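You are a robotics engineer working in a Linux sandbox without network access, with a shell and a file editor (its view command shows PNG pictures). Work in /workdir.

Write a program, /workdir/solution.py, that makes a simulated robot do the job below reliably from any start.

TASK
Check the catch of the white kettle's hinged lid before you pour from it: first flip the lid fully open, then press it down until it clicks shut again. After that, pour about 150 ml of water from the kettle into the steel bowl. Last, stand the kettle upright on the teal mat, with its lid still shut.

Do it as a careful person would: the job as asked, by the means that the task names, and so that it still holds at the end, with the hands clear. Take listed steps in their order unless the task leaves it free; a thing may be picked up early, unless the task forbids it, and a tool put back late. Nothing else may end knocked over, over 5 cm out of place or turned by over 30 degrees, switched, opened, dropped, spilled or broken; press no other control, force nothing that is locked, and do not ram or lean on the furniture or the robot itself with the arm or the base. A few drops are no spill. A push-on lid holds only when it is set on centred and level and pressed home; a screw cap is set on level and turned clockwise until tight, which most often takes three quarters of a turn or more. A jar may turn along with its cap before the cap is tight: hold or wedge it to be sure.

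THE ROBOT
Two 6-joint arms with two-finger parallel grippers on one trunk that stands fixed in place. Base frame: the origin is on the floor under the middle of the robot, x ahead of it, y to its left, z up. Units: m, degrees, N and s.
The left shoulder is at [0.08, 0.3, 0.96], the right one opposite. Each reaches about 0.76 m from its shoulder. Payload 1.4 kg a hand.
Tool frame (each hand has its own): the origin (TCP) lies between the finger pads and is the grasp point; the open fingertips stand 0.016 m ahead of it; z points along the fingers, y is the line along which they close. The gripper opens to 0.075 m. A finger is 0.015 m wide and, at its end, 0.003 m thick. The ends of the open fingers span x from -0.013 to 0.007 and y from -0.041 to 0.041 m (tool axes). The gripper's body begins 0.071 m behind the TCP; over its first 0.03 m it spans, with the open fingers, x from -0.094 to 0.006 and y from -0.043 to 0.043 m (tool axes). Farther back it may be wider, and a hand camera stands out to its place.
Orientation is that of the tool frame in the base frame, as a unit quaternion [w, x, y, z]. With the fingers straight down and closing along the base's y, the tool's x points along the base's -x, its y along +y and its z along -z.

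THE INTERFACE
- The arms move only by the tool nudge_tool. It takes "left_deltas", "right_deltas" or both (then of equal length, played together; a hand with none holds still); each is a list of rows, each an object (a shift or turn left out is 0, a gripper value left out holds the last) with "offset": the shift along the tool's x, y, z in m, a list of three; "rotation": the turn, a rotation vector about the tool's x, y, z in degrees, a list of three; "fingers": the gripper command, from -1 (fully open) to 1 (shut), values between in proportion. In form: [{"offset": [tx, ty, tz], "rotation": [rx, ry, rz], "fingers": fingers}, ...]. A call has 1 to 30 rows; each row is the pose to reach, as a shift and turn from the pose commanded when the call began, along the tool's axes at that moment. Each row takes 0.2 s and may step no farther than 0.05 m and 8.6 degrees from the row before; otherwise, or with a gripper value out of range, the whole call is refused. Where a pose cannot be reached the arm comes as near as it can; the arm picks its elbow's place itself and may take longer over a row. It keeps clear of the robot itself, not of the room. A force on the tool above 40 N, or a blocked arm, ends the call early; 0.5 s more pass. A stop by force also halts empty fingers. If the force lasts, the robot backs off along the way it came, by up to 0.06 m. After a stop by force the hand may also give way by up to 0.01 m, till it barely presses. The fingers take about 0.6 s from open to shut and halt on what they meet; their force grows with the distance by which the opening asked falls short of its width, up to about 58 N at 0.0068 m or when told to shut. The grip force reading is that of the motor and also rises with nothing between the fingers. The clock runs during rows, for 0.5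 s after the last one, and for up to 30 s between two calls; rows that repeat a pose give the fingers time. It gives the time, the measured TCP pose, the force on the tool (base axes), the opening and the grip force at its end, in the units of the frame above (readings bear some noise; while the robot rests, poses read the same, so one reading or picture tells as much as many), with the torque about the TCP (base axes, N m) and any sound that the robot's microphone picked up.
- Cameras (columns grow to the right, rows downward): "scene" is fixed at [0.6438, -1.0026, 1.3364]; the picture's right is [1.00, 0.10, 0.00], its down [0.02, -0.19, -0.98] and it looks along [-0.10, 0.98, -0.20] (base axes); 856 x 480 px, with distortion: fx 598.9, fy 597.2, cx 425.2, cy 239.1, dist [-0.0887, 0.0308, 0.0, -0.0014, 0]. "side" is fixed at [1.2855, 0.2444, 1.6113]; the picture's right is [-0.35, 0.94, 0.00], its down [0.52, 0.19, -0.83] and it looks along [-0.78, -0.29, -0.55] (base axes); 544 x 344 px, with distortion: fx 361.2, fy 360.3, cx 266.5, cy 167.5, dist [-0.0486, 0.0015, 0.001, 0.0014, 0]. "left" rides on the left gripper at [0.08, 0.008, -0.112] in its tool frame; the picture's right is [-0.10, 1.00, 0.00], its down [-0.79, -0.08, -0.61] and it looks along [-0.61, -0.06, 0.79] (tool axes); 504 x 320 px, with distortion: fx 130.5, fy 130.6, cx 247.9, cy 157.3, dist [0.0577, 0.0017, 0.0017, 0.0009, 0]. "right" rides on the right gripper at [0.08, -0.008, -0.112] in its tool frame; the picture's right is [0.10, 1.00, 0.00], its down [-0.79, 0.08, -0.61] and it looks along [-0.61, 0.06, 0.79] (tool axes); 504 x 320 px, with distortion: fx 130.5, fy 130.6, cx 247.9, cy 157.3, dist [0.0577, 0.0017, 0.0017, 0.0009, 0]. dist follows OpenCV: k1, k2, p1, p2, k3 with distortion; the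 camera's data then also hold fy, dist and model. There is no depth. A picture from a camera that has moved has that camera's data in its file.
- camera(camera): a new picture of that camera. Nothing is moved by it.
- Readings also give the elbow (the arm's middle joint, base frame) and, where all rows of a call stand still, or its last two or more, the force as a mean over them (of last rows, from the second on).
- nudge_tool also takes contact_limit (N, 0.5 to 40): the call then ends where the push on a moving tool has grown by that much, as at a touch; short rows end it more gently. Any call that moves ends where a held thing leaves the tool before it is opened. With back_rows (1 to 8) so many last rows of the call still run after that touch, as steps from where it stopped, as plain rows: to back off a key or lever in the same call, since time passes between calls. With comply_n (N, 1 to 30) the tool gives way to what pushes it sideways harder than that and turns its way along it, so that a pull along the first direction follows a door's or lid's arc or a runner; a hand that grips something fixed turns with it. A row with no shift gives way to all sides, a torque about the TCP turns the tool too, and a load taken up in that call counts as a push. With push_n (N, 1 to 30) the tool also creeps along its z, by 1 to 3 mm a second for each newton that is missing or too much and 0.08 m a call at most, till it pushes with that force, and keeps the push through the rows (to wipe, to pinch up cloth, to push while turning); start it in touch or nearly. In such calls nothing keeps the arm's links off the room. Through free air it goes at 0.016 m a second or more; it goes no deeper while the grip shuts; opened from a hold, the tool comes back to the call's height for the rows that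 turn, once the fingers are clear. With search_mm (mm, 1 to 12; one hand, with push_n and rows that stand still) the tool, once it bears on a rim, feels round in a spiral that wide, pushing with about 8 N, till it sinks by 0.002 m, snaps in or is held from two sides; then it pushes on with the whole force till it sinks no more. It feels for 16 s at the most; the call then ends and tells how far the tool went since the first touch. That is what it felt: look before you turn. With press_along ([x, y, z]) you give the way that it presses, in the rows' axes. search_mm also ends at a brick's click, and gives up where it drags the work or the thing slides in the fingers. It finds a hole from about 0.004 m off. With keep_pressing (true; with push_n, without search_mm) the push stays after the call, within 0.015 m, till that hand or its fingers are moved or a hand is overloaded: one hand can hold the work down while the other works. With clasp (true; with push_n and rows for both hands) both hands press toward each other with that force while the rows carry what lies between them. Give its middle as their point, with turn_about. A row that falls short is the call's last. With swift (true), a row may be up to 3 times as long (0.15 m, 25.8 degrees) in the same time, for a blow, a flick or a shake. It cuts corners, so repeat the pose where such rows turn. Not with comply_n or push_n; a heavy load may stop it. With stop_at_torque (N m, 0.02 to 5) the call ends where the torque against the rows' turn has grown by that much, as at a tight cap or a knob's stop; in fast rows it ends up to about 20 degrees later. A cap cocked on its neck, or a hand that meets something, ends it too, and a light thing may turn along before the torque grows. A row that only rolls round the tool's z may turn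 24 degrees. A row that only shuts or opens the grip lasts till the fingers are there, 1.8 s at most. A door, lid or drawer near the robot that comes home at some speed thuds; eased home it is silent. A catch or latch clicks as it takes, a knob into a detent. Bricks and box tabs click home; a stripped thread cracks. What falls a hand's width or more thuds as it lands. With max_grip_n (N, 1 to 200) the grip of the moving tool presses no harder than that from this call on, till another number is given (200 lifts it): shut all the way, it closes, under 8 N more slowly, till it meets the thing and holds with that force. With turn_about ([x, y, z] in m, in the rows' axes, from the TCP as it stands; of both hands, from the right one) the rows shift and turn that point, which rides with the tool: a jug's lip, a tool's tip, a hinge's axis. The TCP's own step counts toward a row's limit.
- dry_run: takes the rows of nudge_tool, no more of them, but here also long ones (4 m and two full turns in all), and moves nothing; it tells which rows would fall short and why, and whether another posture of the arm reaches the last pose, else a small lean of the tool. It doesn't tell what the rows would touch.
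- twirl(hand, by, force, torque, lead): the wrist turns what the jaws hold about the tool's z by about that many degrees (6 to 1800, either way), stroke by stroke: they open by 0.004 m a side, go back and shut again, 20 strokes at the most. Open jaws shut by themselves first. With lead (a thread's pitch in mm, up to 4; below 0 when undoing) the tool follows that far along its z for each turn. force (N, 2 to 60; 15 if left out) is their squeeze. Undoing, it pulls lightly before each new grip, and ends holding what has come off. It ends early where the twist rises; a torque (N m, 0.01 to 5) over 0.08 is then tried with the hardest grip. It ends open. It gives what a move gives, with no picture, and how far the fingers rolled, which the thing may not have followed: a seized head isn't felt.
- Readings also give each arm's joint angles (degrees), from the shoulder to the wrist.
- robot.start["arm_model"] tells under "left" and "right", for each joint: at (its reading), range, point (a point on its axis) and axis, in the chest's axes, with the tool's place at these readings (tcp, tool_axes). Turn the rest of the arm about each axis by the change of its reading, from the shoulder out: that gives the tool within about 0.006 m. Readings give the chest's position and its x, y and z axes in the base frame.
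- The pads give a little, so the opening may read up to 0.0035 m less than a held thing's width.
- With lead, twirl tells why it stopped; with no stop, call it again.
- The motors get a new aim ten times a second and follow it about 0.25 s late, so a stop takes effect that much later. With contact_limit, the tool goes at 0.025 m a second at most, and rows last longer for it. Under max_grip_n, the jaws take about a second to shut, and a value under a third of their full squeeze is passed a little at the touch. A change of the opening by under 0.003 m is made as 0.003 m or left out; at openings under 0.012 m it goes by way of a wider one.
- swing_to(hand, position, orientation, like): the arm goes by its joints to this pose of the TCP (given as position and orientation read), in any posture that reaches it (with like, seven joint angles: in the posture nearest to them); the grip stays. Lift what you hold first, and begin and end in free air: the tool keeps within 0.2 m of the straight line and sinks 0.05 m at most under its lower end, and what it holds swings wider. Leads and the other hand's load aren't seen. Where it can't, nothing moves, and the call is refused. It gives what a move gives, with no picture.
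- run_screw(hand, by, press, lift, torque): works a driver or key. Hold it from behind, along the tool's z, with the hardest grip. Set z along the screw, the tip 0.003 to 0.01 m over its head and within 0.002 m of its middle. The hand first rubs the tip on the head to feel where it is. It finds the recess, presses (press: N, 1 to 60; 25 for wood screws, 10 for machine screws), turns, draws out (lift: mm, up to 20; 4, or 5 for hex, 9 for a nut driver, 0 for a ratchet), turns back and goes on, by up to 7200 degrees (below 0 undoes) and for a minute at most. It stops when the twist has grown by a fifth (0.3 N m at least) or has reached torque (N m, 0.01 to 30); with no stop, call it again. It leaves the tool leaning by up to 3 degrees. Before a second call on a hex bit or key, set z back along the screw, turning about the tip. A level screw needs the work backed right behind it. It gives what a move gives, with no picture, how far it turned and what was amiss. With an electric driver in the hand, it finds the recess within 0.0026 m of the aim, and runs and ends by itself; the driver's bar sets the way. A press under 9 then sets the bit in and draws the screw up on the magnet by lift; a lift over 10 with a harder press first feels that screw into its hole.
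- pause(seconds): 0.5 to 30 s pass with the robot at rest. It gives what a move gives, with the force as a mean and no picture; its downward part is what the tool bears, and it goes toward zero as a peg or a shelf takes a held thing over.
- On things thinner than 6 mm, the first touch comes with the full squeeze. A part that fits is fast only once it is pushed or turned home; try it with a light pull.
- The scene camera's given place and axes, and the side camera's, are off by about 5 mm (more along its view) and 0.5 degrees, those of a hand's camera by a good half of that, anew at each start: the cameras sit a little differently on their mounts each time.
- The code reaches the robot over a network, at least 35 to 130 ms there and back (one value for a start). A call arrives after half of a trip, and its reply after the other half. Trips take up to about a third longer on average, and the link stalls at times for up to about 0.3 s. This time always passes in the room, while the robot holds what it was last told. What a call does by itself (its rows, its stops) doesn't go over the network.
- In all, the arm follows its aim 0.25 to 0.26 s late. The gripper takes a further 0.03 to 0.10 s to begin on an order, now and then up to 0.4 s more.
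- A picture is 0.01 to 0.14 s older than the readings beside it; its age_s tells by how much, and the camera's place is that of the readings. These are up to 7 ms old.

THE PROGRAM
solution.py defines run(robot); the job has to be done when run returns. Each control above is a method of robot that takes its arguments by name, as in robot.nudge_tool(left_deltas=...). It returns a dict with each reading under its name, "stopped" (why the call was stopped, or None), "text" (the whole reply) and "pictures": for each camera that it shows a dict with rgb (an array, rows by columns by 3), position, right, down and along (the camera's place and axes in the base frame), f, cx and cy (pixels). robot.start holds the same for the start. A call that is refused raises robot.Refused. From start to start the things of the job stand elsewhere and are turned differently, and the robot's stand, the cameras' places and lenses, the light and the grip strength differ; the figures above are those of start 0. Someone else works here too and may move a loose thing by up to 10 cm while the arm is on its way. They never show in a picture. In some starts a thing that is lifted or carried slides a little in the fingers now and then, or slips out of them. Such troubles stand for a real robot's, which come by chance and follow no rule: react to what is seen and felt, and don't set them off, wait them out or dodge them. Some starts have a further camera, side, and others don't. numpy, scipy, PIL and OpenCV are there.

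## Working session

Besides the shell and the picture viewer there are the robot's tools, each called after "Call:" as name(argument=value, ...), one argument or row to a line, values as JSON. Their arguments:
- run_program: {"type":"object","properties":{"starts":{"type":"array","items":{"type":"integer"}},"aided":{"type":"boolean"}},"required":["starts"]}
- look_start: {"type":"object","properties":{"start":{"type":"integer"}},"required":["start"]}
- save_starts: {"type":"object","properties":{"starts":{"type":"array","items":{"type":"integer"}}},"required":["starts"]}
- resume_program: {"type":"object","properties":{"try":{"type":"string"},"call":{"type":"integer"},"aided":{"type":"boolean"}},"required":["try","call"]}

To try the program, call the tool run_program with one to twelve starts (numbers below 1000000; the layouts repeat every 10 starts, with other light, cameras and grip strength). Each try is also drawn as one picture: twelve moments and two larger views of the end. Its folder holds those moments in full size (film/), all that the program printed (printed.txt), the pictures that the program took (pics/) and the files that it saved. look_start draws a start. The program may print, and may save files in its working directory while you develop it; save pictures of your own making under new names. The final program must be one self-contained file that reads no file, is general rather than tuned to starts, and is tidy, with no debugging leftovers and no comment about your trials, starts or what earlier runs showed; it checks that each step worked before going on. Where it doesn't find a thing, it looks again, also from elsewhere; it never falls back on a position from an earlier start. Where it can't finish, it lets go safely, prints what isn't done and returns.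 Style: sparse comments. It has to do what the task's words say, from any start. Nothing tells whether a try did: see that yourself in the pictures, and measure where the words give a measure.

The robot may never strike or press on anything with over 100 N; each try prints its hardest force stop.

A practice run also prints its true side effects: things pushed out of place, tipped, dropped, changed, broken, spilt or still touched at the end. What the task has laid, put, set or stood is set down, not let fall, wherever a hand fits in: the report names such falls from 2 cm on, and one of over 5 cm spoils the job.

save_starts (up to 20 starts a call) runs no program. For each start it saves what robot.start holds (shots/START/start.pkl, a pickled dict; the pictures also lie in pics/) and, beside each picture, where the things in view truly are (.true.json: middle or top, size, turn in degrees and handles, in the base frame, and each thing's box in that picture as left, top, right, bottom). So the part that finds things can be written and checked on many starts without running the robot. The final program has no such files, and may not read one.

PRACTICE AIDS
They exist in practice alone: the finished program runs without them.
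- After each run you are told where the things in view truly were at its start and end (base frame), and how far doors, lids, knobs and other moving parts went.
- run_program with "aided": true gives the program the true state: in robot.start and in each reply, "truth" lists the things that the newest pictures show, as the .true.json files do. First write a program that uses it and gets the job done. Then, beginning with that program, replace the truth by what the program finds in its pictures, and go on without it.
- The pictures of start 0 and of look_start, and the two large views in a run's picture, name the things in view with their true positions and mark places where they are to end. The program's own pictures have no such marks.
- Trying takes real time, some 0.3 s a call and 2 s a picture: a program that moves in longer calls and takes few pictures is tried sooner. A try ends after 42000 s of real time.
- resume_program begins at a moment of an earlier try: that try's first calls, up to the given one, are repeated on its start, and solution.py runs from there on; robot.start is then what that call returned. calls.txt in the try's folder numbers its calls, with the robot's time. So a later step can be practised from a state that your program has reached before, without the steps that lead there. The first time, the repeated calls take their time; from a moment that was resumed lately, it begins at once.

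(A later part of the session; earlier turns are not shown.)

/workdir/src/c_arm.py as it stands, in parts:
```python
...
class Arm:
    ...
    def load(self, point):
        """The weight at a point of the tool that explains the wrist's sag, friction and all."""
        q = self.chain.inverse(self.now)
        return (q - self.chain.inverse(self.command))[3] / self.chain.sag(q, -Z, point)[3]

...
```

```bash
cd /workdir; cat src/d_job.py
```

```text
# ---- the job

def grasp(lean, azimuth, place):
    """The tool coming from this azimuth, leaning down, with its camera below."""
    return pose(turn(Z, azimuth) @ turn(Y, -90 - lean) @ turn(Z, 180), place)


def knob_grasp(lean, azimuth=0, lid=0):
    return grasp(lean, azimuth, apply(about(HINGE, Y, lid), KNOB)) @ pose(p=(0.002, 0, -0.008))


def handle_grasp(side):
    """From the side, with one finger through the handle, and the way back out."""
    out = Y if side == "right" else -Y
    T = pose(turn(Y, -3.9), (0.1263, 0, 0.085)) @ grasp(15, heading(out), -0.028 * out) @ pose(p=(-0.002, 0, -0.016))
    return T, out


def mass_centre(tilt):
    return np.array([np.interp(tilt, [0, 90], [0.012, 0.004]), 0, np.interp(tilt, [0, 70, 95], [0.06, 0.075, 0.09])])


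def pouring(bowl, azimuth, tilt):
    """The kettle tilted toward the azimuth, its spout well inside the bowl's rim and its body clear of it."""
    inside, t = 0.08, np.radians(np.maximum(tilt, 1))
    height = np.maximum(np.minimum(inside / np.tan(t) + 0.04, 0.195 * np.cos(t) + 0.045), 0.05)
    spout = bowl - (BOWL_RADIUS - inside) * radial(azimuth) + np.multiply.outer(BOWL_HEIGHT + height, Z)
    return pose(turn(Z, azimuth + 180) @ turn(Y, -tilt), spout) @ pose(p=-SPOUT)


def around(place, reach, yaws):
    """Places to stand the kettle near this one, none closer to the table's front edge than it has to be."""
    steps = np.arange(-reach, reach + 0.001, 0.02)
    return np.concatenate([standing(place + (x, y, 0), yaws) for x in steps for y in steps
                           if np.hypot(x, y) <= reach + 0.001 and (place[0] + x > 0.41 or x > -0.001)])


HALF_OPEN = -0.3


class Job:
    def __init__(self, robot):
        self.link = Link(robot)
        self.left, self.right = Arm(self.link, "left"), Arm(self.link, "right")
        self.fixed = [name for name in ("scene", "side") if name in robot.start["pictures"]]
        self.level = {}
        self.kettle = self.bowl = self.mat = self.home = None
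        self.holder = self.held = None  # the arm on the handle, and its tool in the kettle's frame
        self.weight, self.lifted = 10, False
        self.exits = {}  # for a hand at the kettle: its way out

    # -- finding

    def fixed_views(self):
        views = []
        for name in self.fixed:
            view = self.link.view(name)
            if name not in self.level:  # the bowl's apparent size tells how far the camera's pitch is off
                T, score = find_round(view, bowl_outline)
                self.level[name] = np.clip(T[2, 3] - TABLE, -0.025, 0.025) if score > 0.45 else 0
            view.T[2, 3] -= self.level[name]
            views.append(view)
        return views

    def find(self, name, finder, views=None, least=0.36):
        """Gives the place on the table and the views and poses that agree on it. Free hands move aside and look too."""
        free = [arm for arm in (self.left, self.right) if arm not in self.exits]
        for yaw in (None, -50, 5, 35):
            if yaw is not None:
                for arm in free:
                    self.rest(arm, yaw if arm is free[0] else -50)
                views = self.fixed_views() + [arm.view() for arm in free]
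            found = [(view, *finder(view)) for view in views or self.fixed_views()]
            _, best, top = max(found, key=lambda f: f[2])
            if top > least:
                found = [f for f in found if f[2] > least and apart(f[1], best)[0] < 0.04]
                place = np.average([T[:3, 3] for _, T, _ in found], 0, [score ** 2 for _, _, score in found])
                return np.r_[place[:2], TABLE], found
        raise Trouble(f"the {name} is not to be seen")

    def find_kettle(self, views=None, yaw=None):
        last = None if self.kettle is None else self.kettle[:3, 3]
        place, found = self.find("kettle", lambda view: find_round(view, round_outline, last), views)
        if yaw is None:
            yaws = np.arange(0, 360, 5)
            yaw = yaws[np.argmax(sum(yaw_scores(view, T, yaws) for view, T, _ in found))]
        self.kettle = standing(place, yaw)

    def find_bowl(self, views=None):
        self.bowl = self.find("bowl", lambda view: find_round(view, bowl_outline, self.bowl), views)[0]

    def find_mat(self, K, views=None):
        self.mat = self.find("mat", lambda view: find_mat(view, K), views, 0.25)[0] + MAT_HEIGHT * Z

    def survey(self):
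        views = self.fixed_views()
        self.find_bowl(views)
        self.find_kettle(views)

    def sight(self, arm, K):
        """The kettle's pose as this hand's camera sees it, that is with the hand's own errors."""
        T, score = find_near(arm.view(), K)
        if score < 0.48:
            raise Trouble(f"the {arm.side} hand has lost sight of the kettle")
        return T

    # -- going to and from the kettle

    def room(self, T, balls=HAND):
        return clearance(T, balls, self.bowl, BOWL_RADIUS, BOWL_HEIGHT)

    def travel(self, arm, target):
        """A free move, over the top where the direct way passes near the kettle or the bowl."""
        options = []
        for rise in (0, 0.06, 0.12):
            q = arm.chain.inverse(np.array([arm.goal, target]))
            middle = q.mean(0) - rise * np.array([0, 200, 0, 0, 0, 0])
            way = arm.way([arm.chain.forward(middle), target], True)[4:-4]
            free = min(self.room(way).min(), clearance(way, HAND, self.kettle[:3, 3], 0.1, 0.225).min()) if self.kettle is not None else 1
            options.append((min(free, 0.04) - 0.01 * rise, middle))
        arm.go(arm.chain.forward(max(options, key=lambda o: o[0])[1]), target, by_joints=True, step=0.038)

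    def rest(self, arm, yaw=-25):
        arm.bias = np.zeros(6)
        self.travel(arm, arm.chain.forward([yaw, -30, 85, 65, 90, 0]))

    def close_in(self, arm, K, hold, offsets):
        """Goes to a grasp in stages, with a look after each."""
        for offset in offsets:
            self.exits[arm] = [K @ shift(hold, d) for d in offsets[-2::-1]]
            arm.settle(K @ shift(hold, offset), 0.002 + 0.02 * norm(offset), fingers=HALF_OPEN)
            K, before = self.sight(arm, K), K
            if apart(K @ hold, before @ hold)[0] > 0.03:
                raise Trouble("the kettle has moved")
        if apart(arm.now, K @ hold)[0] > 0.003:
            arm.settle(K @ hold)
        return K

    def withdraw(self, arm):
        if arm in self.exits:
            arm.relax()
            arm.grip(HALF_OPEN, max_grip_n=200)
            if arm is self.holder:
                self.holder = None
            arm.go(*self.exits.pop(arm), step=0.025)

    def start_over(self):
        if self.lifted:
            self.put_back()
        for arm in (self.left, self.right):
            self.withdraw(arm)
            self.rest(arm)
        self.survey()

    def persist(self, action, times):
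        for left in reversed(range(times)):
            try:
                return action()
            except Trouble as trouble:
                if not left:
                    raise
                print(f"Trying again: {trouble}.")
                self.start_over()

    def hover(self):
        """Brings the left camera to where it sees the whole kettle."""
        arm, place = self.left, self.kettle[:3, 3]
        azimuth = heading(arm.chain.base - place)
        spots = np.array([standing(place, azimuth) @ shift(knob_grasp(30), (back, 0, 0.06)) for back in np.arange(0.06, 0.25, 0.02)])
        self.travel(arm, spots[np.argmax(np.minimum(arm.chain.margin(spots), 8))])
        K = self.sight(arm, self.kettle)
        self.find_kettle(yaw=yaw_of(K))
        return K

    def take_knob(self, K, lean, azimuth):
        arm, hold = self.left, knob_grasp(lean, azimuth)
        arm.go(K @ shift(hold, 0.04 * Z), by_joints=True, fingers=HALF_OPEN)
        K = self.close_in(arm, self.sight(arm, K), hold, [0.035 * Z, 0.012 * Z, 0 * Z])
        arm.grip(1, max_grip_n=200)
        if not 0.016 < arm.opening < 0.028:
            raise Trouble("the knob is not between the fingers")
        return self.sight(arm, K)

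    def take_handle(self, arm):
        hold, out = handle_grasp(arm.side)
        start = 0.09 * out + (0.02, 0, 0.1)
        self.travel(arm, self.kettle @ shift(hold, start))
        K = self.close_in(arm, self.sight(arm, self.kettle), hold, [0.08 * out + 0.015 * Z, 0.045 * out + 0.004 * Z, 0 * Z])
        self.exits[arm].append(K @ shift(hold, start))
        arm.grip(1, max_grip_n=200)
        self.holder, self.held = arm, inv(K) @ arm.now
        self.look_at_grip()

    def look_at_grip(self):
        arm = self.holder
        if not 0.014 < arm.opening < 0.03:
            raise Trouble("the handle is not between the fingers")
        K, view = arm.now @ inv(self.held), arm.view()
        spread, pivot = [0.004, 0.004, 0.015, 5, 5, 8], self.held[:3, 3]
        T, score = fit(view, kettle_outline, K, spread, (8, 6, 4, 3, 3, 3), pivot=pivot)
        if score < 0.5:
            T, score = best_of([fit(view, kettle_outline, K @ shift(about(pivot, X, a), d * Z), spread, (16, 12, 8, 6, 4, 3, 3), pivot)
                                for a in (-8, 0, 8) for d in (-0.03, -0.015, 0, 0.015)])
        if score < 0.35:
            raise Trouble("the kettle has slipped in the fingers")
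        self.held = inv(T) @ arm.now

    # -- turning the kettle's handle toward the robot

    def handle_margin(self, arm, K):
        """Degrees to spare for taking and lifting a kettle that stands so; a hand near the bowl counts against it."""
        hold, out = handle_grasp(arm.side)
        before, centre = K @ shift(hold, 0.08 * out + 0.015 * Z), apply(inv(hold), mass_centre(0))
        return np.min([arm.chain.margin(before), arm.chain.margin(K @ shift(hold, 0.05 * Z), -self.weight * Z, centre),
                       200 * (np.min([self.room(before), self.room(K @ hold), self.room(K, BODY)], 0) - 0.02)], 0)

    def working_margin(self, K):
        hold = handle_grasp("right")[0]
        knob = [self.left.chain.margin(K @ knob_grasp(45), -25 * Z, np.zeros(3)), self.left.chain.margin(K @ shift(knob_grasp(45), 0.035 * Z))]
        raised = self.right.chain.margin(self.raised(K) @ hold, -self.weight * Z, apply(inv(hold), mass_centre(0)))
        return np.min([self.handle_margin(self.right, K), 2 * np.min(knob, 0), raised + 3], 0)

    def raised(self, K):
        return shift(K, 0.165 * Z + 0.04 * radial(heading(self.right.chain.base - K[..., :3, 3])))

    def plan_stroke(self, K):
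        """Lean and azimuth of the grasp, and the turn and shift of the next stroke."""
        chain, place, yaw = self.left.chain, K[:3, 3], yaw_of(K)
        spots = around(place, 0.12, np.arange(140, 191, 5))
        target = spots[np.argmax(np.minimum(self.working_margin(spots), 15) - 50 * norm(spots[:, :3, 3] - place, axis=1))]
        avoid = heading(self.bowl - place) if norm(self.bowl - place) < 0.29 else 30
        wanted, way = (yaw_of(target) - avoid) % 360 - (yaw - avoid) % 360, target[:3, 3] - place
        if abs(wanted) < min(norm(way) / 0.0012, 40):  # the kettle slides easily only while it turns
            wanted = 60 if wanted >= 0 else -60
        way = way * min(1, 0.0006 * min(abs(wanted), 80) / (norm(way) + 1e-6))
        facing, azimuths, options = heading(chain.base - place), np.arange(-60, 61, 5), []
        for lean in range(45, 19, -5):
            first, last = [np.minimum(*[chain.margin(standing(p + up, facing + azimuths) @ knob_grasp(lean)) for up in (0, 0.04 * Z)]) > 4
                           for p in (place, place + way)]
            first &= (lean > 42) | (np.abs(wrap(facing + azimuths - yaw)) > 32)  # keeps the camera off the handle
            for a in azimuths[first] if last.any() else []:
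                sweep = np.clip(wanted, azimuths[last][0] - a, azimuths[last][-1] - a)
                options.append((abs(wanted - sweep) + 1.2 * (45 - lean) + 0.1 * abs(a + sweep / 2), lean, facing + a - yaw, sweep))
        if not options:
            raise Trouble("the knob is out of reach")
        return (*min(options)[1:], way)

    def face_handle(self):
        arm = self.left
        for _ in range(8):
            K = self.hover()
            if self.working_margin(self.kettle) > 6:
                return K
            lean, azimuth, sweep, way = self.plan_stroke(self.kettle)
            K = self.take_knob(K, lean, azimuth)
            hold = inv(K) @ arm.goal
            stroke = [shift(K @ standing((0, 0, 0), sweep * t), way * t) @ hold for t in np.linspace(0, 1, 9)[1:]]
            self.exits[arm] = [shift(stroke[-1], 0.04 * Z)]
            arm.go(*stroke, step=0.018)
            self.withdraw(arm)
            self.kettle = standing(self.kettle[:3, 3] + way, yaw_of(self.kettle) + 0.9 * sweep)
        raise Trouble("the handle won't come round")

    # -- the lid

    def pull_catch(self):
        """Pulls the knob up harder and harder while the other hand holds the kettle down."""
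        left, right = self.left, self.right
        at_knob, free = apply(inv(self.held), KNOB), False
        for pull in range(4, 38, 2):
            height = left.now[2, 3] - apply(right.now, at_knob)[2]
            right.go(right.goal, force=(pull - 4) * Z, point=at_knob)
            left.go(left.goal, force=-pull * Z, point=np.zeros(3))
            free = left.now[2, 3] - apply(right.now, at_knob)[2] - height > 0.012
            if free or left.opening < 0.006:
                break
        left.relax()
        right.go(right.goal, force=0 * Z, step=0.045)
        if not free or left.opening < 0.006:
            raise Trouble("the catch hasn't let go")

    def swing_lid(self, mount, knob, to):
        """Leads the knob round the hinge. The kettle rides on the right hand, the knob on the left. Gives the angle reached."""
        def angle():
            spoke = apply(inv(self.right.now @ mount) @ self.left.now, knob) - HINGE
            return np.degrees(np.arctan2(spoke[2], -spoke[0]) - np.arctan2(*((KNOB - HINGE)[[2, 0]] * [1, -1])))

        K, offset = self.right.now @ mount, KNOB - apply(knob_grasp(45), knob)
        way = [K @ shift(knob_grasp(np.interp(a, [0, 82], [45, 25]), 0, a), offset) for a in np.linspace(angle(), to, 8)[1:]]
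        self.exits[self.left] = [shift(way[-1], 0.04 * Z)]
        self.left.go(*way, step=0.012)
        return angle()

    def press_lid(self, clicks):
        arm = self.left
        arm.grip(1, max_grip_n=200)
        for push in range(4, 41, 4):
            if self.link.clicks > clicks:
                break
            try:
                arm.go(arm.goal, force=push * Z, point=np.zeros(3))
            except Refusal:  # the aim of so hard a push lies within the other hand
                self.withdraw(self.right)
                self.rest(self.right)
        arm.go(arm.goal, force=0 * Z)
        return self.link.clicks > clicks

    def check_lid(self):
        left, right = self.left, self.right
        K = self.face_handle()
        left.go(K @ shift(knob_grasp(35), (0.03, 0, 0.05)), by_joints=True)
        self.take_handle(right)
        K = self.take_knob(self.sight(left, K), 45, 0)
        mount, knob = inv(right.now) @ K, apply(inv(left.now) @ K, KNOB)
        self.pull_catch()
        left.grip(1, max_grip_n=12)  # lets the knob turn between the pads
        opened = any(self.swing_lid(mount, knob, to) > 78 for to in (95, 108)) and left.opening > 0.006
        clicks = self.link.clicks
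        self.swing_lid(mount, knob, -2)
        shut = self.press_lid(clicks)
        if not (opened and shut):
            raise Trouble("the lid hasn't clicked shut" if opened else "the lid hasn't opened fully")
        self.withdraw(left)
        self.rest(left)

    # -- carrying

    def carry(self, *poses, tilt=0, step=0.045):
        self.holder.go(*[K @ self.held for K in poses], force=-self.weight * Z, point=apply(inv(self.held), mass_centre(tilt)), step=step)

    def lift(self):
        arm = self.holder
        self.home, self.lifted = arm.now @ inv(self.held), True
        arm.bias = np.zeros(6)
        arm.go(arm.now, force=-0.75 * self.weight * Z, point=apply(inv(self.held), mass_centre(0)), step=0.04)
        for _ in range(4):
            self.carry(shift(self.home, 0.05 * Z), step=0.025)
            self.weight, before = np.clip(arm.load(arm.point), 5, 16), self.weight
            if abs(self.weight - before) < 1:
                break
        self.look_at_grip()
        if (arm.now @ inv(self.held))[2, 3] < self.home[2, 3] + 0.015:
            raise Trouble("the kettle hasn't come up")

    def set_down(self, K):
        arm = self.holder
        self.carry(shift(K, 0.05 * Z))
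        self.look_at_grip()
        self.carry(shift(K, 0.025 * Z), step=0.015)
        arm.go(K @ self.held, force=-0.7 * self.weight * Z, step=0.015)
        arm.go(arm.goal, force=0 * Z)
        self.kettle, self.lifted = standing(np.r_[K[:2, 3], TABLE], yaw_of(K)), False
        hold, out = handle_grasp(arm.side)
        self.exits[arm] = [shift(arm.now, K[:3, :3] @ d) for d in (0.045 * out + 0.004 * Z, 0.08 * out + 0.015 * Z, 0.09 * out + (0.02, 0, 0.1))]

    def put_back(self):
        if apart(self.holder.goal @ inv(self.held), self.home)[0] > 0.1:
            self.carry(self.raised(self.kettle))
        self.set_down(self.kettle)

    # -- pouring

    def weigh(self, first, second, tilt):
        """Rocks the wrist up at one pose and down at the next, so that its friction cancels."""
        arm, loads = self.holder, []
        arm.point = apply(inv(self.held), mass_centre(tilt))
        for K, rock in ((first, 2), (second, -2)):
            arm.goal, arm.force = K @ self.planned, -self.weight * Z
            arm.hop(arm.aim(arm.goal, arm.force, arm.point, rock * np.eye(6)[3]))
            loads.append(arm.load(arm.point))
        return np.mean(loads)

    def plan_pour(self):
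        tilts, azimuths = np.array([0, 45, 70, 85, 106]), np.arange(-100, -19, 5)
        centre = apply(inv(self.held), mass_centre(70))
        margins = [self.right.chain.margin(pouring(self.bowl, a, tilts) @ self.held, -self.weight * Z, centre).min() for a in azimuths]
        return azimuths[np.argmax(margins)]

    def pour(self):
        if self.holder is None:
            if self.working_margin(self.kettle) < 2:
                self.face_handle()
                self.rest(self.left)
            self.take_handle(self.right)
        self.kettle = standing(self.kettle[:3, 3], yaw_of(self.right.now @ inv(self.held)))
        self.find_bowl()
        self.lift()
        azimuth = self.plan_pour()
        at = lambda tilt: pouring(self.bowl, azimuth, tilt)
        self.carry(self.raised(self.kettle), at(0))
        self.look_at_grip()
        self.find_bowl()
        self.carry(at(20), at(45), tilt=45)
        self.look_at_grip()
        self.dose(at)
        self.carry(at(45), tilt=45)
        self.look_at_grip()
        self.carry(at(20), self.raised(self.kettle))

    # -- putting it on the mat

    def plan_stand(self, arm):
        spots = standing(self.mat, np.arange(130, 260, 5))
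        margins = self.handle_margin(arm, spots)
        return spots[np.argmax(margins)], margins.max()

    def hand_over(self):
        place = self.kettle[:3, 3]
        spots = around(place, 0.08, np.arange(180, 226, 5))
        margins = np.minimum(self.handle_margin(self.left, spots), self.handle_margin(self.right, spots))
        self.set_down(spots[np.argmax(np.minimum(margins, 12) - 30 * norm(spots[:, :3, 3] - place, axis=1))])
        self.withdraw(self.right)
        self.rest(self.right)
        self.find_kettle(yaw=yaw_of(self.kettle))

    def stand_on_mat(self):
        self.find_mat(self.holder.now @ inv(self.held) if self.holder else self.kettle)
        if self.holder is self.right and self.plan_stand(self.right)[1] < 4:
            self.hand_over()
        if self.holder is None:
            self.take_handle(max((self.left, self.right), key=lambda arm: self.handle_margin(arm, self.kettle)))
            self.lift()
            if self.holder is self.right and self.plan_stand(self.right)[1] < 4:
                return self.stand_on_mat()
        arm, error = self.holder, np.zeros(3)
        for _ in range(4):
            target = shift(self.plan_stand(arm)[0], error)
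            self.carry(shift(target, 0.06 * Z))
            aimed_at = self.mat
            self.find_mat(shift(target, 0.06 * Z))
            if norm(self.mat - aimed_at) > 0.02:
                continue
            self.set_down(target)
            views = self.fixed_views()
            self.find_kettle(views, yaw_of(target))
            self.find_mat(self.kettle, views)
            miss = (self.mat - self.kettle[:3, 3]) * [1, 1, 0]
            if norm(miss) < 0.016:
                break
            error = np.clip(error + miss + aimed_at - self.mat, -0.03, 0.03)
            self.lift()
        else:
            raise Trouble("the kettle doesn't stand on the middle of the mat")
        self.withdraw(arm)
        self.rest(arm)


def run(robot):
    job = Job(robot)
    steps = [("check the lid's catch", job.check_lid), ("pour the water", job.pour), ("stand the kettle on the mat", job.stand_on_mat)]
    try:
        job.start_over()
        while steps:
            job.persist(steps[0][1], 4)
            steps.pop(0)
    except Trouble as trouble:
        print(f"Not done: {', '.join(name for name, _ in steps)}. Reason: {trouble}.")
        with contextlib.suppress(Trouble):
            job.start_over()
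```

```bash
cd /workdir; cat src/x_log.py src/x_dry.py; nproc
```

```text
# ======== dev only
import time, pickle, sys, traceback
np.set_printoptions(precision=4, suppress=True, linewidth=200)
T0 = time.time(); SHOTS = []; TRUTH = {}
def f(v, n=3): return np.array2string(np.asarray(v, float), precision=n, floatmode='fixed', suppress_small=True)
def tstr():
    s = ''
    if 'kettle lid' in TRUTH: s += f" lid {TRUTH['kettle lid']['now']} {TRUTH['kettle lid']['centre']}"
    if 'kettle' in TRUTH: k = TRUTH['kettle']; s += f" yaw {k['yaw']} tilt {k['tilt']} foot {k['foot_top_z'][0]}"
    return s
def say(link, *a): print(f"[{link.reply['time_s']:6.1f} {time.time()-T0:5.0f} #{getattr(link,'n',0)}]", *a, flush=True)
_call = Link.call
def call(self, name, **kw):
    r = _call(self, name, **kw); self.n = getattr(self, 'n', 0) + 1
    ex = [l for l in r['text'].split('\n') if l and not l.startswith(('left_', 'right_', 'time_s', 'chest', 'left joints', 'right joints', 'stops so far'))]
    if ex: say(self, '>>', name, ex)
    return r
Link.call = call
def view(self, camera):
    r = self.robot.camera(camera=camera); self.n = getattr(self, 'n', 0) + 1
    TRUTH.clear(); TRUTH.update({t['name']: t for t in r.get('truth') or []}); self.last = dict(camera=camera, n=self.n, truth=r.get('truth'))
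    return View(r['pictures'][camera])
Link.view = view
_near = find_near
def find_near(*a):
    r = _near(*a); BEST[0] = r[1]; return r
_fit = fit; BEST = [0]
def fit(*a, **k):
    r = _fit(*a, **k); BEST[0] = max(BEST[0], r[1]); return r
def wrapm(cls, name, after):
    old = getattr(cls, name)
    def new(self, *a, **k):
        BEST[0] = 0
        try: r = old(self, *a, **k)
        except Trouble as e:
            say(self.link, 'TROUBLE in', name, e, 'best', round(BEST[0], 2), tstr()); raise
        after(self, r, *a, **k); return r
    setattr(cls, name, new)
def keep(self, arm, K, prior, tag):
    SHOTS.append(dict(self.link.last, tool=arm.now, gap=arm.opening, K=K, prior=prior, tag=tag)); pickle.dump(SHOTS, open('shots.pkl', 'wb'))
def a_sight(self, T, arm, K, *a, **k):
    keep(self, arm, T, K, 'sight'); rel = inv(T) @ arm.now
    say(self.link, '  sight', arm.side[0], round(BEST[0], 2), 'K', f(T[:3, 3]), 'yaw', round(yaw_of(T)), 'up', f(T[:2, 2], 2), 'tool', f(rel[:3, 3]), tstr())
wrapm(Job, 'sight', a_sight)
def a_grip(self, r):
    arm = self.holder; K = arm.now @ inv(self.held); keep(self, arm, K, K, 'grip')
    say(self.link, '  grip', arm.side[0], round(BEST[0], 2), arm.opening, 'held', f(self.held[:3, 3]), f(self.held[:3, 2], 2), 'com', f(apply(inv(self.held), [0.008, 0, 0.08]), 4), 'K', f(K[:3, 3]), 'up', f(K[:3, 2], 2), 'W', round(self.weight, 2), tstr())
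wrapm(Job, 'look_at_grip', a_grip)
wrapm(Job, 'find', lambda self, r, name, *a: say(self.link, 'find', name, f(r[0]), f([x[2] for x in r[1]], 2), tstr() if name == 'kettle' else [t['centre'] for n, t in TRUTH.items() if n.endswith(name)]))
wrapm(Job, 'find_kettle', lambda self, r, *a, **k: say(self.link, '   yaw', round(yaw_of(self.kettle))))
wrapm(Job, 'plan_stroke', lambda self, r, K: say(self.link, 'stroke', r[0], round(wrap(r[1])), round(r[2]), f(r[3]), 'margin', round(self.working_margin(K))))
wrapm(Job, 'plan_pour', lambda self, r: say(self.link, 'pour az', r))
wrapm(Job, 'plan_stand', lambda self, r, arm: say(self.link, 'stand', arm.side, round(yaw_of(r[0])), round(r[1], 1)))
def peek(self, tag):
    self.link.view('scene'); L, R = self.left, self.right
    say(self.link, tag, 'gaps', L.opening, R.opening, 'errL', f((L.now - L.goal)[:3, 3] * 1000, 0), 'errR', f((R.now - R.goal)[:3, 3] * 1000, 0), 'F', f(L.force, 0), f(R.force, 0), tstr())
wrapm(Job, 'pull_catch', lambda self, r: peek(self, 'popped'))
wrapm(Job, 'swing_lid', lambda self, r, K, knob, to: peek(self, f'swung {to} est {r:.1f}'))
wrapm(Job, 'press_lid', lambda self, r, c: peek(self, f'pressed {r}'))
for _n in ('take_knob', 'take_handle', 'lift', 'set_down', 'withdraw', 'hand_over', 'check_lid', 'start_over', 'put_back', 'pour', 'stand_on_mat'):
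    wrapm(Job, _n, lambda self, r, *a, _n=_n: say(self.link, '==', _n, 'gaps', self.left.opening, self.right.opening))
_go = Arm.go
def go(self, *t, **k):
    _go(self, *t, **k)
    if k.get('force') is not None and len(t) == 1 and not k.get('step', 0) == 0.045:
        q = self.chain.inverse(self.now)
        say(self.link, '     go', self.side[0], 'F', round(self.force[2], 1), 'at', f(self.now[:3, 3], 4), 'err', f((self.now - self.goal)[:3, 3] * 1000, 0), 'lag', f(q - self.chain.inverse(self.command), 1), self.opening)
Arm.go = go
def dose(self, at):
    self.planned = self.held
    say(self.link, 'weigh', f([self.weigh(at(45), at(45), 45) for i in range(6)], 2)); self.look_at_grip()
Job.dose = dose
2
```

```bash
cd /workdir; ls runs; cut -c1-220 runs/022_start2/printed.txt | tail -90; cat shots/2/pics/*side*.true.json | python3 -c "
import json,sys
d=json.load(sys.stdin)
for t in (d if isinstance(d,list) else d.get('things',d)): print(t)" | cut -c1-600
```

```text
002_start2
003_start0
004_start2
005_start2
005_start32
006_start4
007_start4
008_start4
009_start4
010_start4
011_start4
012_start7
013_start2
014_start2
015_start2
016_start2
017_start2
018_start2
019_start2
020_start2
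021_start2
022_start2
023_start0
023_start2
023_start4
023_start5
024_start2
025_start2
70.0 95.4 [12.63 12.23 12.16 13.71 14.03 13.59 13.56] 10.398 [33.1  0.4 82.4 -9.2 78.5 74.2]
   look  0.57 52 K [0.4227 0.0758 1.1052] up [ 0.4765 -0.8026  0.3588] tool in K [ 0.1253 -0.0142  0.0936] z [-0.0024 -0.9713 -0.2377]
71.0 101.9 [12.52 12.14 11.94 13.53 14.26 13.87 14.18] 10.598 [32.6  0.3 82.5 -9.5 77.9 75.4]
72.0 108.0 [12.1  11.94 12.02 13.76 13.66 14.05 13.84] 10.523 [32.1  0.3 82.7 -9.9 77.3 76.5]
73.0 114.0 [11.93 12.27 11.82 13.63 14.03 14.22 14.35] 10.787 [ 31.6   0.2  82.9 -10.2  76.8  77.7]
   look  0.51 52 K [0.4209 0.0725 1.1089] up [ 0.4967 -0.8121  0.3063] tool in K [ 0.1256 -0.01    0.0923] z [ 0.0275 -0.9721 -0.233 ]
74.0 120.1 [12.21 12.45 12.27 13.32 13.83 13.74 14.  ] 10.71 [ 31.    0.2  83.  -10.6  76.2  78.8]
75.0 126.2 [11.82 12.15 12.24 13.72 13.61 13.83 13.65] 10.582 [ 30.5   0.2  83.2 -10.9  75.6  80. ]
76.0 132.2 [12.16 11.93 11.82 13.52 14.02 13.5  13.99] 10.527 [ 30.    0.1  83.4 -11.3  75.   81.1]
   look  0.54 51 K [0.4191 0.0703 1.1173] up [ 0.5213 -0.8162  0.2493] tool in K [ 0.1261 -0.0066  0.092 ] z [ 0.0665 -0.9747 -0.2135]
77.0 138.3 [11.49 12.17 12.08 12.85 13.68 13.84 13.9 ] 10.702 [ 29.4   0.1  83.6 -11.7  74.4  82.3]
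78.0 144.3 [12.37 11.94 12.05 13.23 13.72 13.5  13.21] 10.371 [ 28.9   0.1  83.8 -12.1  73.9  83.4]
79.0 150.3 [12.35 11.95 12.09 13.46 13.71 13.85 13.67] 10.633 [ 28.3   0.1  84.  -12.5  73.3  84.6]
   look  0.46 51 K [0.4171 0.0672 1.1257] up [ 0.5566 -0.8071  0.1969] tool in K [ 0.1264 -0.006   0.0927] z [ 0.0708 -0.9818 -0.1759]
80.0 156.6 [12.   11.67 11.39 12.98 13.79 13.62 13.82] 10.497 [ 27.8   0.   84.2 -12.9  72.7  85.8]
81.0 162.6 [11.7  11.41 11.57 13.29 13.66 13.57 13.93] 10.508 [ 27.2   0.   84.4 -13.3  72.2  87. ]
82.0 168.6 [11.76 12.14 11.61 13.07 13.22 13.48 13.17] 10.516 [ 26.7   0.   84.7 -13.7  71.6  88.2]
   look  0.45 51 K [0.4142 0.0618 1.1322] up [ 0.5968 -0.7876  0.1534] tool in K [ 0.1257 -0.0116  0.094 ] z [ 0.037  -0.9901 -0.1357]
83.0 174.7 [11.54 11.22 11.94 13.15 13.12 13.21 13.15] 10.359 [ 26.1   0.1  84.9 -14.1  71.1  89.4]
84.0 180.8 [10.93 11.5  10.93 12.81 12.9  12.61 13.05] 10.139 [ 25.6   0.1  84.7 -14.2  70.5  90.6]
85.0 187.0 [11.07 11.43 11.05 12.68 12.97 13.06 12.73] 10.209 [ 25.    0.2  84.6 -14.4  70.   91.8]
   look  0.61 51 K [0.4144 0.0589 1.1416] up [ 0.6085 -0.7875  0.0975] tool in K [ 0.1257 -0.0136  0.0942] z [ 0.0158 -0.992  -0.1255]
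86.0 193.1 [10.89 11.17 11.   12.6  13.14 12.82 12.99] 10.24 [ 24.5   0.3  84.4 -14.5  69.5  93. ]
87.0 199.1 [11.85 11.43 11.43 12.8  12.92 12.75 12.81] 10.375 [ 23.9   0.4  84.3 -14.7  69.   94.2]
88.0 205.1 [10.96 10.76 11.25 12.72 13.21 13.18 12.59] 10.255 [ 23.4   0.5  84.2 -14.8  68.4  95.4]
   look  0.55 51 K [0.4152 0.0558 1.1531] up [ 0.6098 -0.7911  0.0477] tool in K [ 0.1258 -0.0138  0.0946] z [ 0.0141 -0.9923 -0.1231]
89.0 211.2 [10.83 10.89 10.83 12.71 12.66 12.44 12.36] 10.043 [ 22.8   0.6  84.1 -15.   67.9  96.6]
90.0 217.2 [10.51 10.85 10.56 11.65 12.48 12.59 12.39] 10.11 [ 22.3   0.7  84.  -15.2  67.4  97.8]
91.0 223.2 [10.62 10.22 10.47 11.84 11.97 12.17 12.46] 9.969 [ 21.7   0.8  83.9 -15.4  66.9  99.1]
   look  0.53 51 K [0.4149 0.0518 1.1655] up [ 0.6146 -0.7888 -0.0097] tool in K [ 0.1261 -0.0138  0.0943] z [ 0.0134 -0.9919 -0.1262]
92.0 229.3 [10.36 10.52 10.09 11.22 11.71 12.11 11.26] 9.607 [ 21.1   0.9  83.8 -15.6  66.5 100.3]
93.0 235.6 [10.22 10.08  9.89 11.77 11.32 11.58 11.76] 9.619 [ 20.6   1.1  83.7 -15.8  66.  101.5]
94.0 241.6 [ 9.47  9.74  9.53 11.1  11.56 11.11 11.01] 9.198 [ 20.    1.2  83.7 -16.1  65.5 102.8]
   look  0.56 50 K [0.4171 0.0486 1.1827] up [ 0.6176 -0.7847 -0.0533] tool in K [ 0.126  -0.0138  0.0943] z [ 0.0124 -0.9919 -0.1265]
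95.0 247.7 [ 9.88 10.02 10.01 10.96 11.17 10.7  11.23] 9.415 [ 19.5   1.3  83.6 -16.3  65.1 104. ]
96.0 253.9 [ 9.06  9.47  9.17 10.29 11.14 10.65 11.07] 9.162 [ 18.9   1.5  83.6 -16.6  64.6 105.3]
97.0 260.0 [ 8.95  9.42  9.02 10.37 10.21 10.5  10.52] 9.025 [ 18.4   1.6  83.6 -16.9  64.2 106.5]
   look  0.56 50 K [0.4166 0.0433 1.1974] up [ 0.6215 -0.7755 -0.1109] tool in K [ 0.1257 -0.0137  0.094 ] z [ 0.0136 -0.992  -0.1259]
[10.35 10.22 10.71 12.11 12.03 12.38 12.3 ] 8.985
[10.46 10.53 10.1  11.87 12.27 11.77 12.22] 8.772
[11.08 10.91 10.51 12.05 12.31 12.28 11.83] 8.892
   look  0.6 51 K [0.4147 0.07   1.1213] up [ 0.5584 -0.7518  0.3507] tool in K [ 0.1256 -0.0138  0.0943] z [ 0.0147 -0.9918 -0.1267]
look     318.0 l err [ 4.  1. 10.] [-0.3  1.4 -4.1  1.9  0.1 -0.0] lag [-0.29  1.29 -3.88  1.83  0.11 -0.04] F [2.4, -3.2, 2.7] M [0.05, 0.08, 0.02] gap 0.075 lid -0.0 [0.325, -0.74, 1.267] yaw 38.0 tilt 10 foot 1.052
{'name': 'kettle lid', 'centre': [0.484, 0.241, 1.099], 'handles': [[0.5, 0.243, 1.122]], 'moves': 'turns', 'axis': [0.05, -1.0, 0.0], 'pivot': [0.426, 0.239, 1.099], 'now': -0.0, 'shut_open': [0.0, 82.0], 'box': [330, 145, 371, 168]}
{'name': 'kettle', 'centre': [0.456, 0.24, 0.998], 'size': [0.219, 0.156, 0.196], 'yaw': -177.0, 'tilt': 0, 'foot_top_z': [0.9, 1.096], 'handles': [[0.362, 0.236, 1.013]], 'box': [318, 141, 371, 224]}
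{'name': 'steel mixing bowl', 'centre': [0.546, -0.155, 0.962], 'size': [0.26, 0.256, 0.125], 'yaw': -142.0, 'tilt': 0, 'foot_top_z': [0.9, 1.025], 'box': [171, 168, 261, 239]}
{'name': 'silicone mat', 'centre': [0.713, 0.143, 0.903], 'size': [0.185, 0.185, 0.006], 'yaw': 102.0, 'tilt': 0, 'foot_top_z': [0.9, 0.906], 'box': [283, 233, 370, 298]}
{'name': 'silicone spatula', 'centre': [0.468, -0.481, 0.906], 'size': [0.241, 0.025, 0.012], 'yaw': -90.0, 'tilt': 0, 'foot_top_z': [0.899, 0.913], 'box': [83, 206, 158, 214]}
{'name': 'cream jar lid', 'centre': [0.665, -0.5, 0.949], 'size': [0.068, 0.067, 0.013], 'yaw': -80.0, 'tilt': 0, 'foot_top_z': [0.942, 0.955], 'box': [77, 236, 104, 257]}
{'name': 'cream jar', 'centre': [0.665, -0.5, 0.926], 'size': [0.072, 0.072, 0.052], 'yaw': -80.0, 'tilt': 0, 'foot_top_z': [0.9, 0.952], 'box': [80, 243, 108, 267]}
{'name': 'cream jar lid', 'centre': [0.645, -0.625, 0.949], 'size': [0.068, 0.067, 0.013], 'yaw': -60.0, 'tilt': 0, 'foot_top_z': [0.942, 0.955], 'box': [36, 231, 63, 253]}
```

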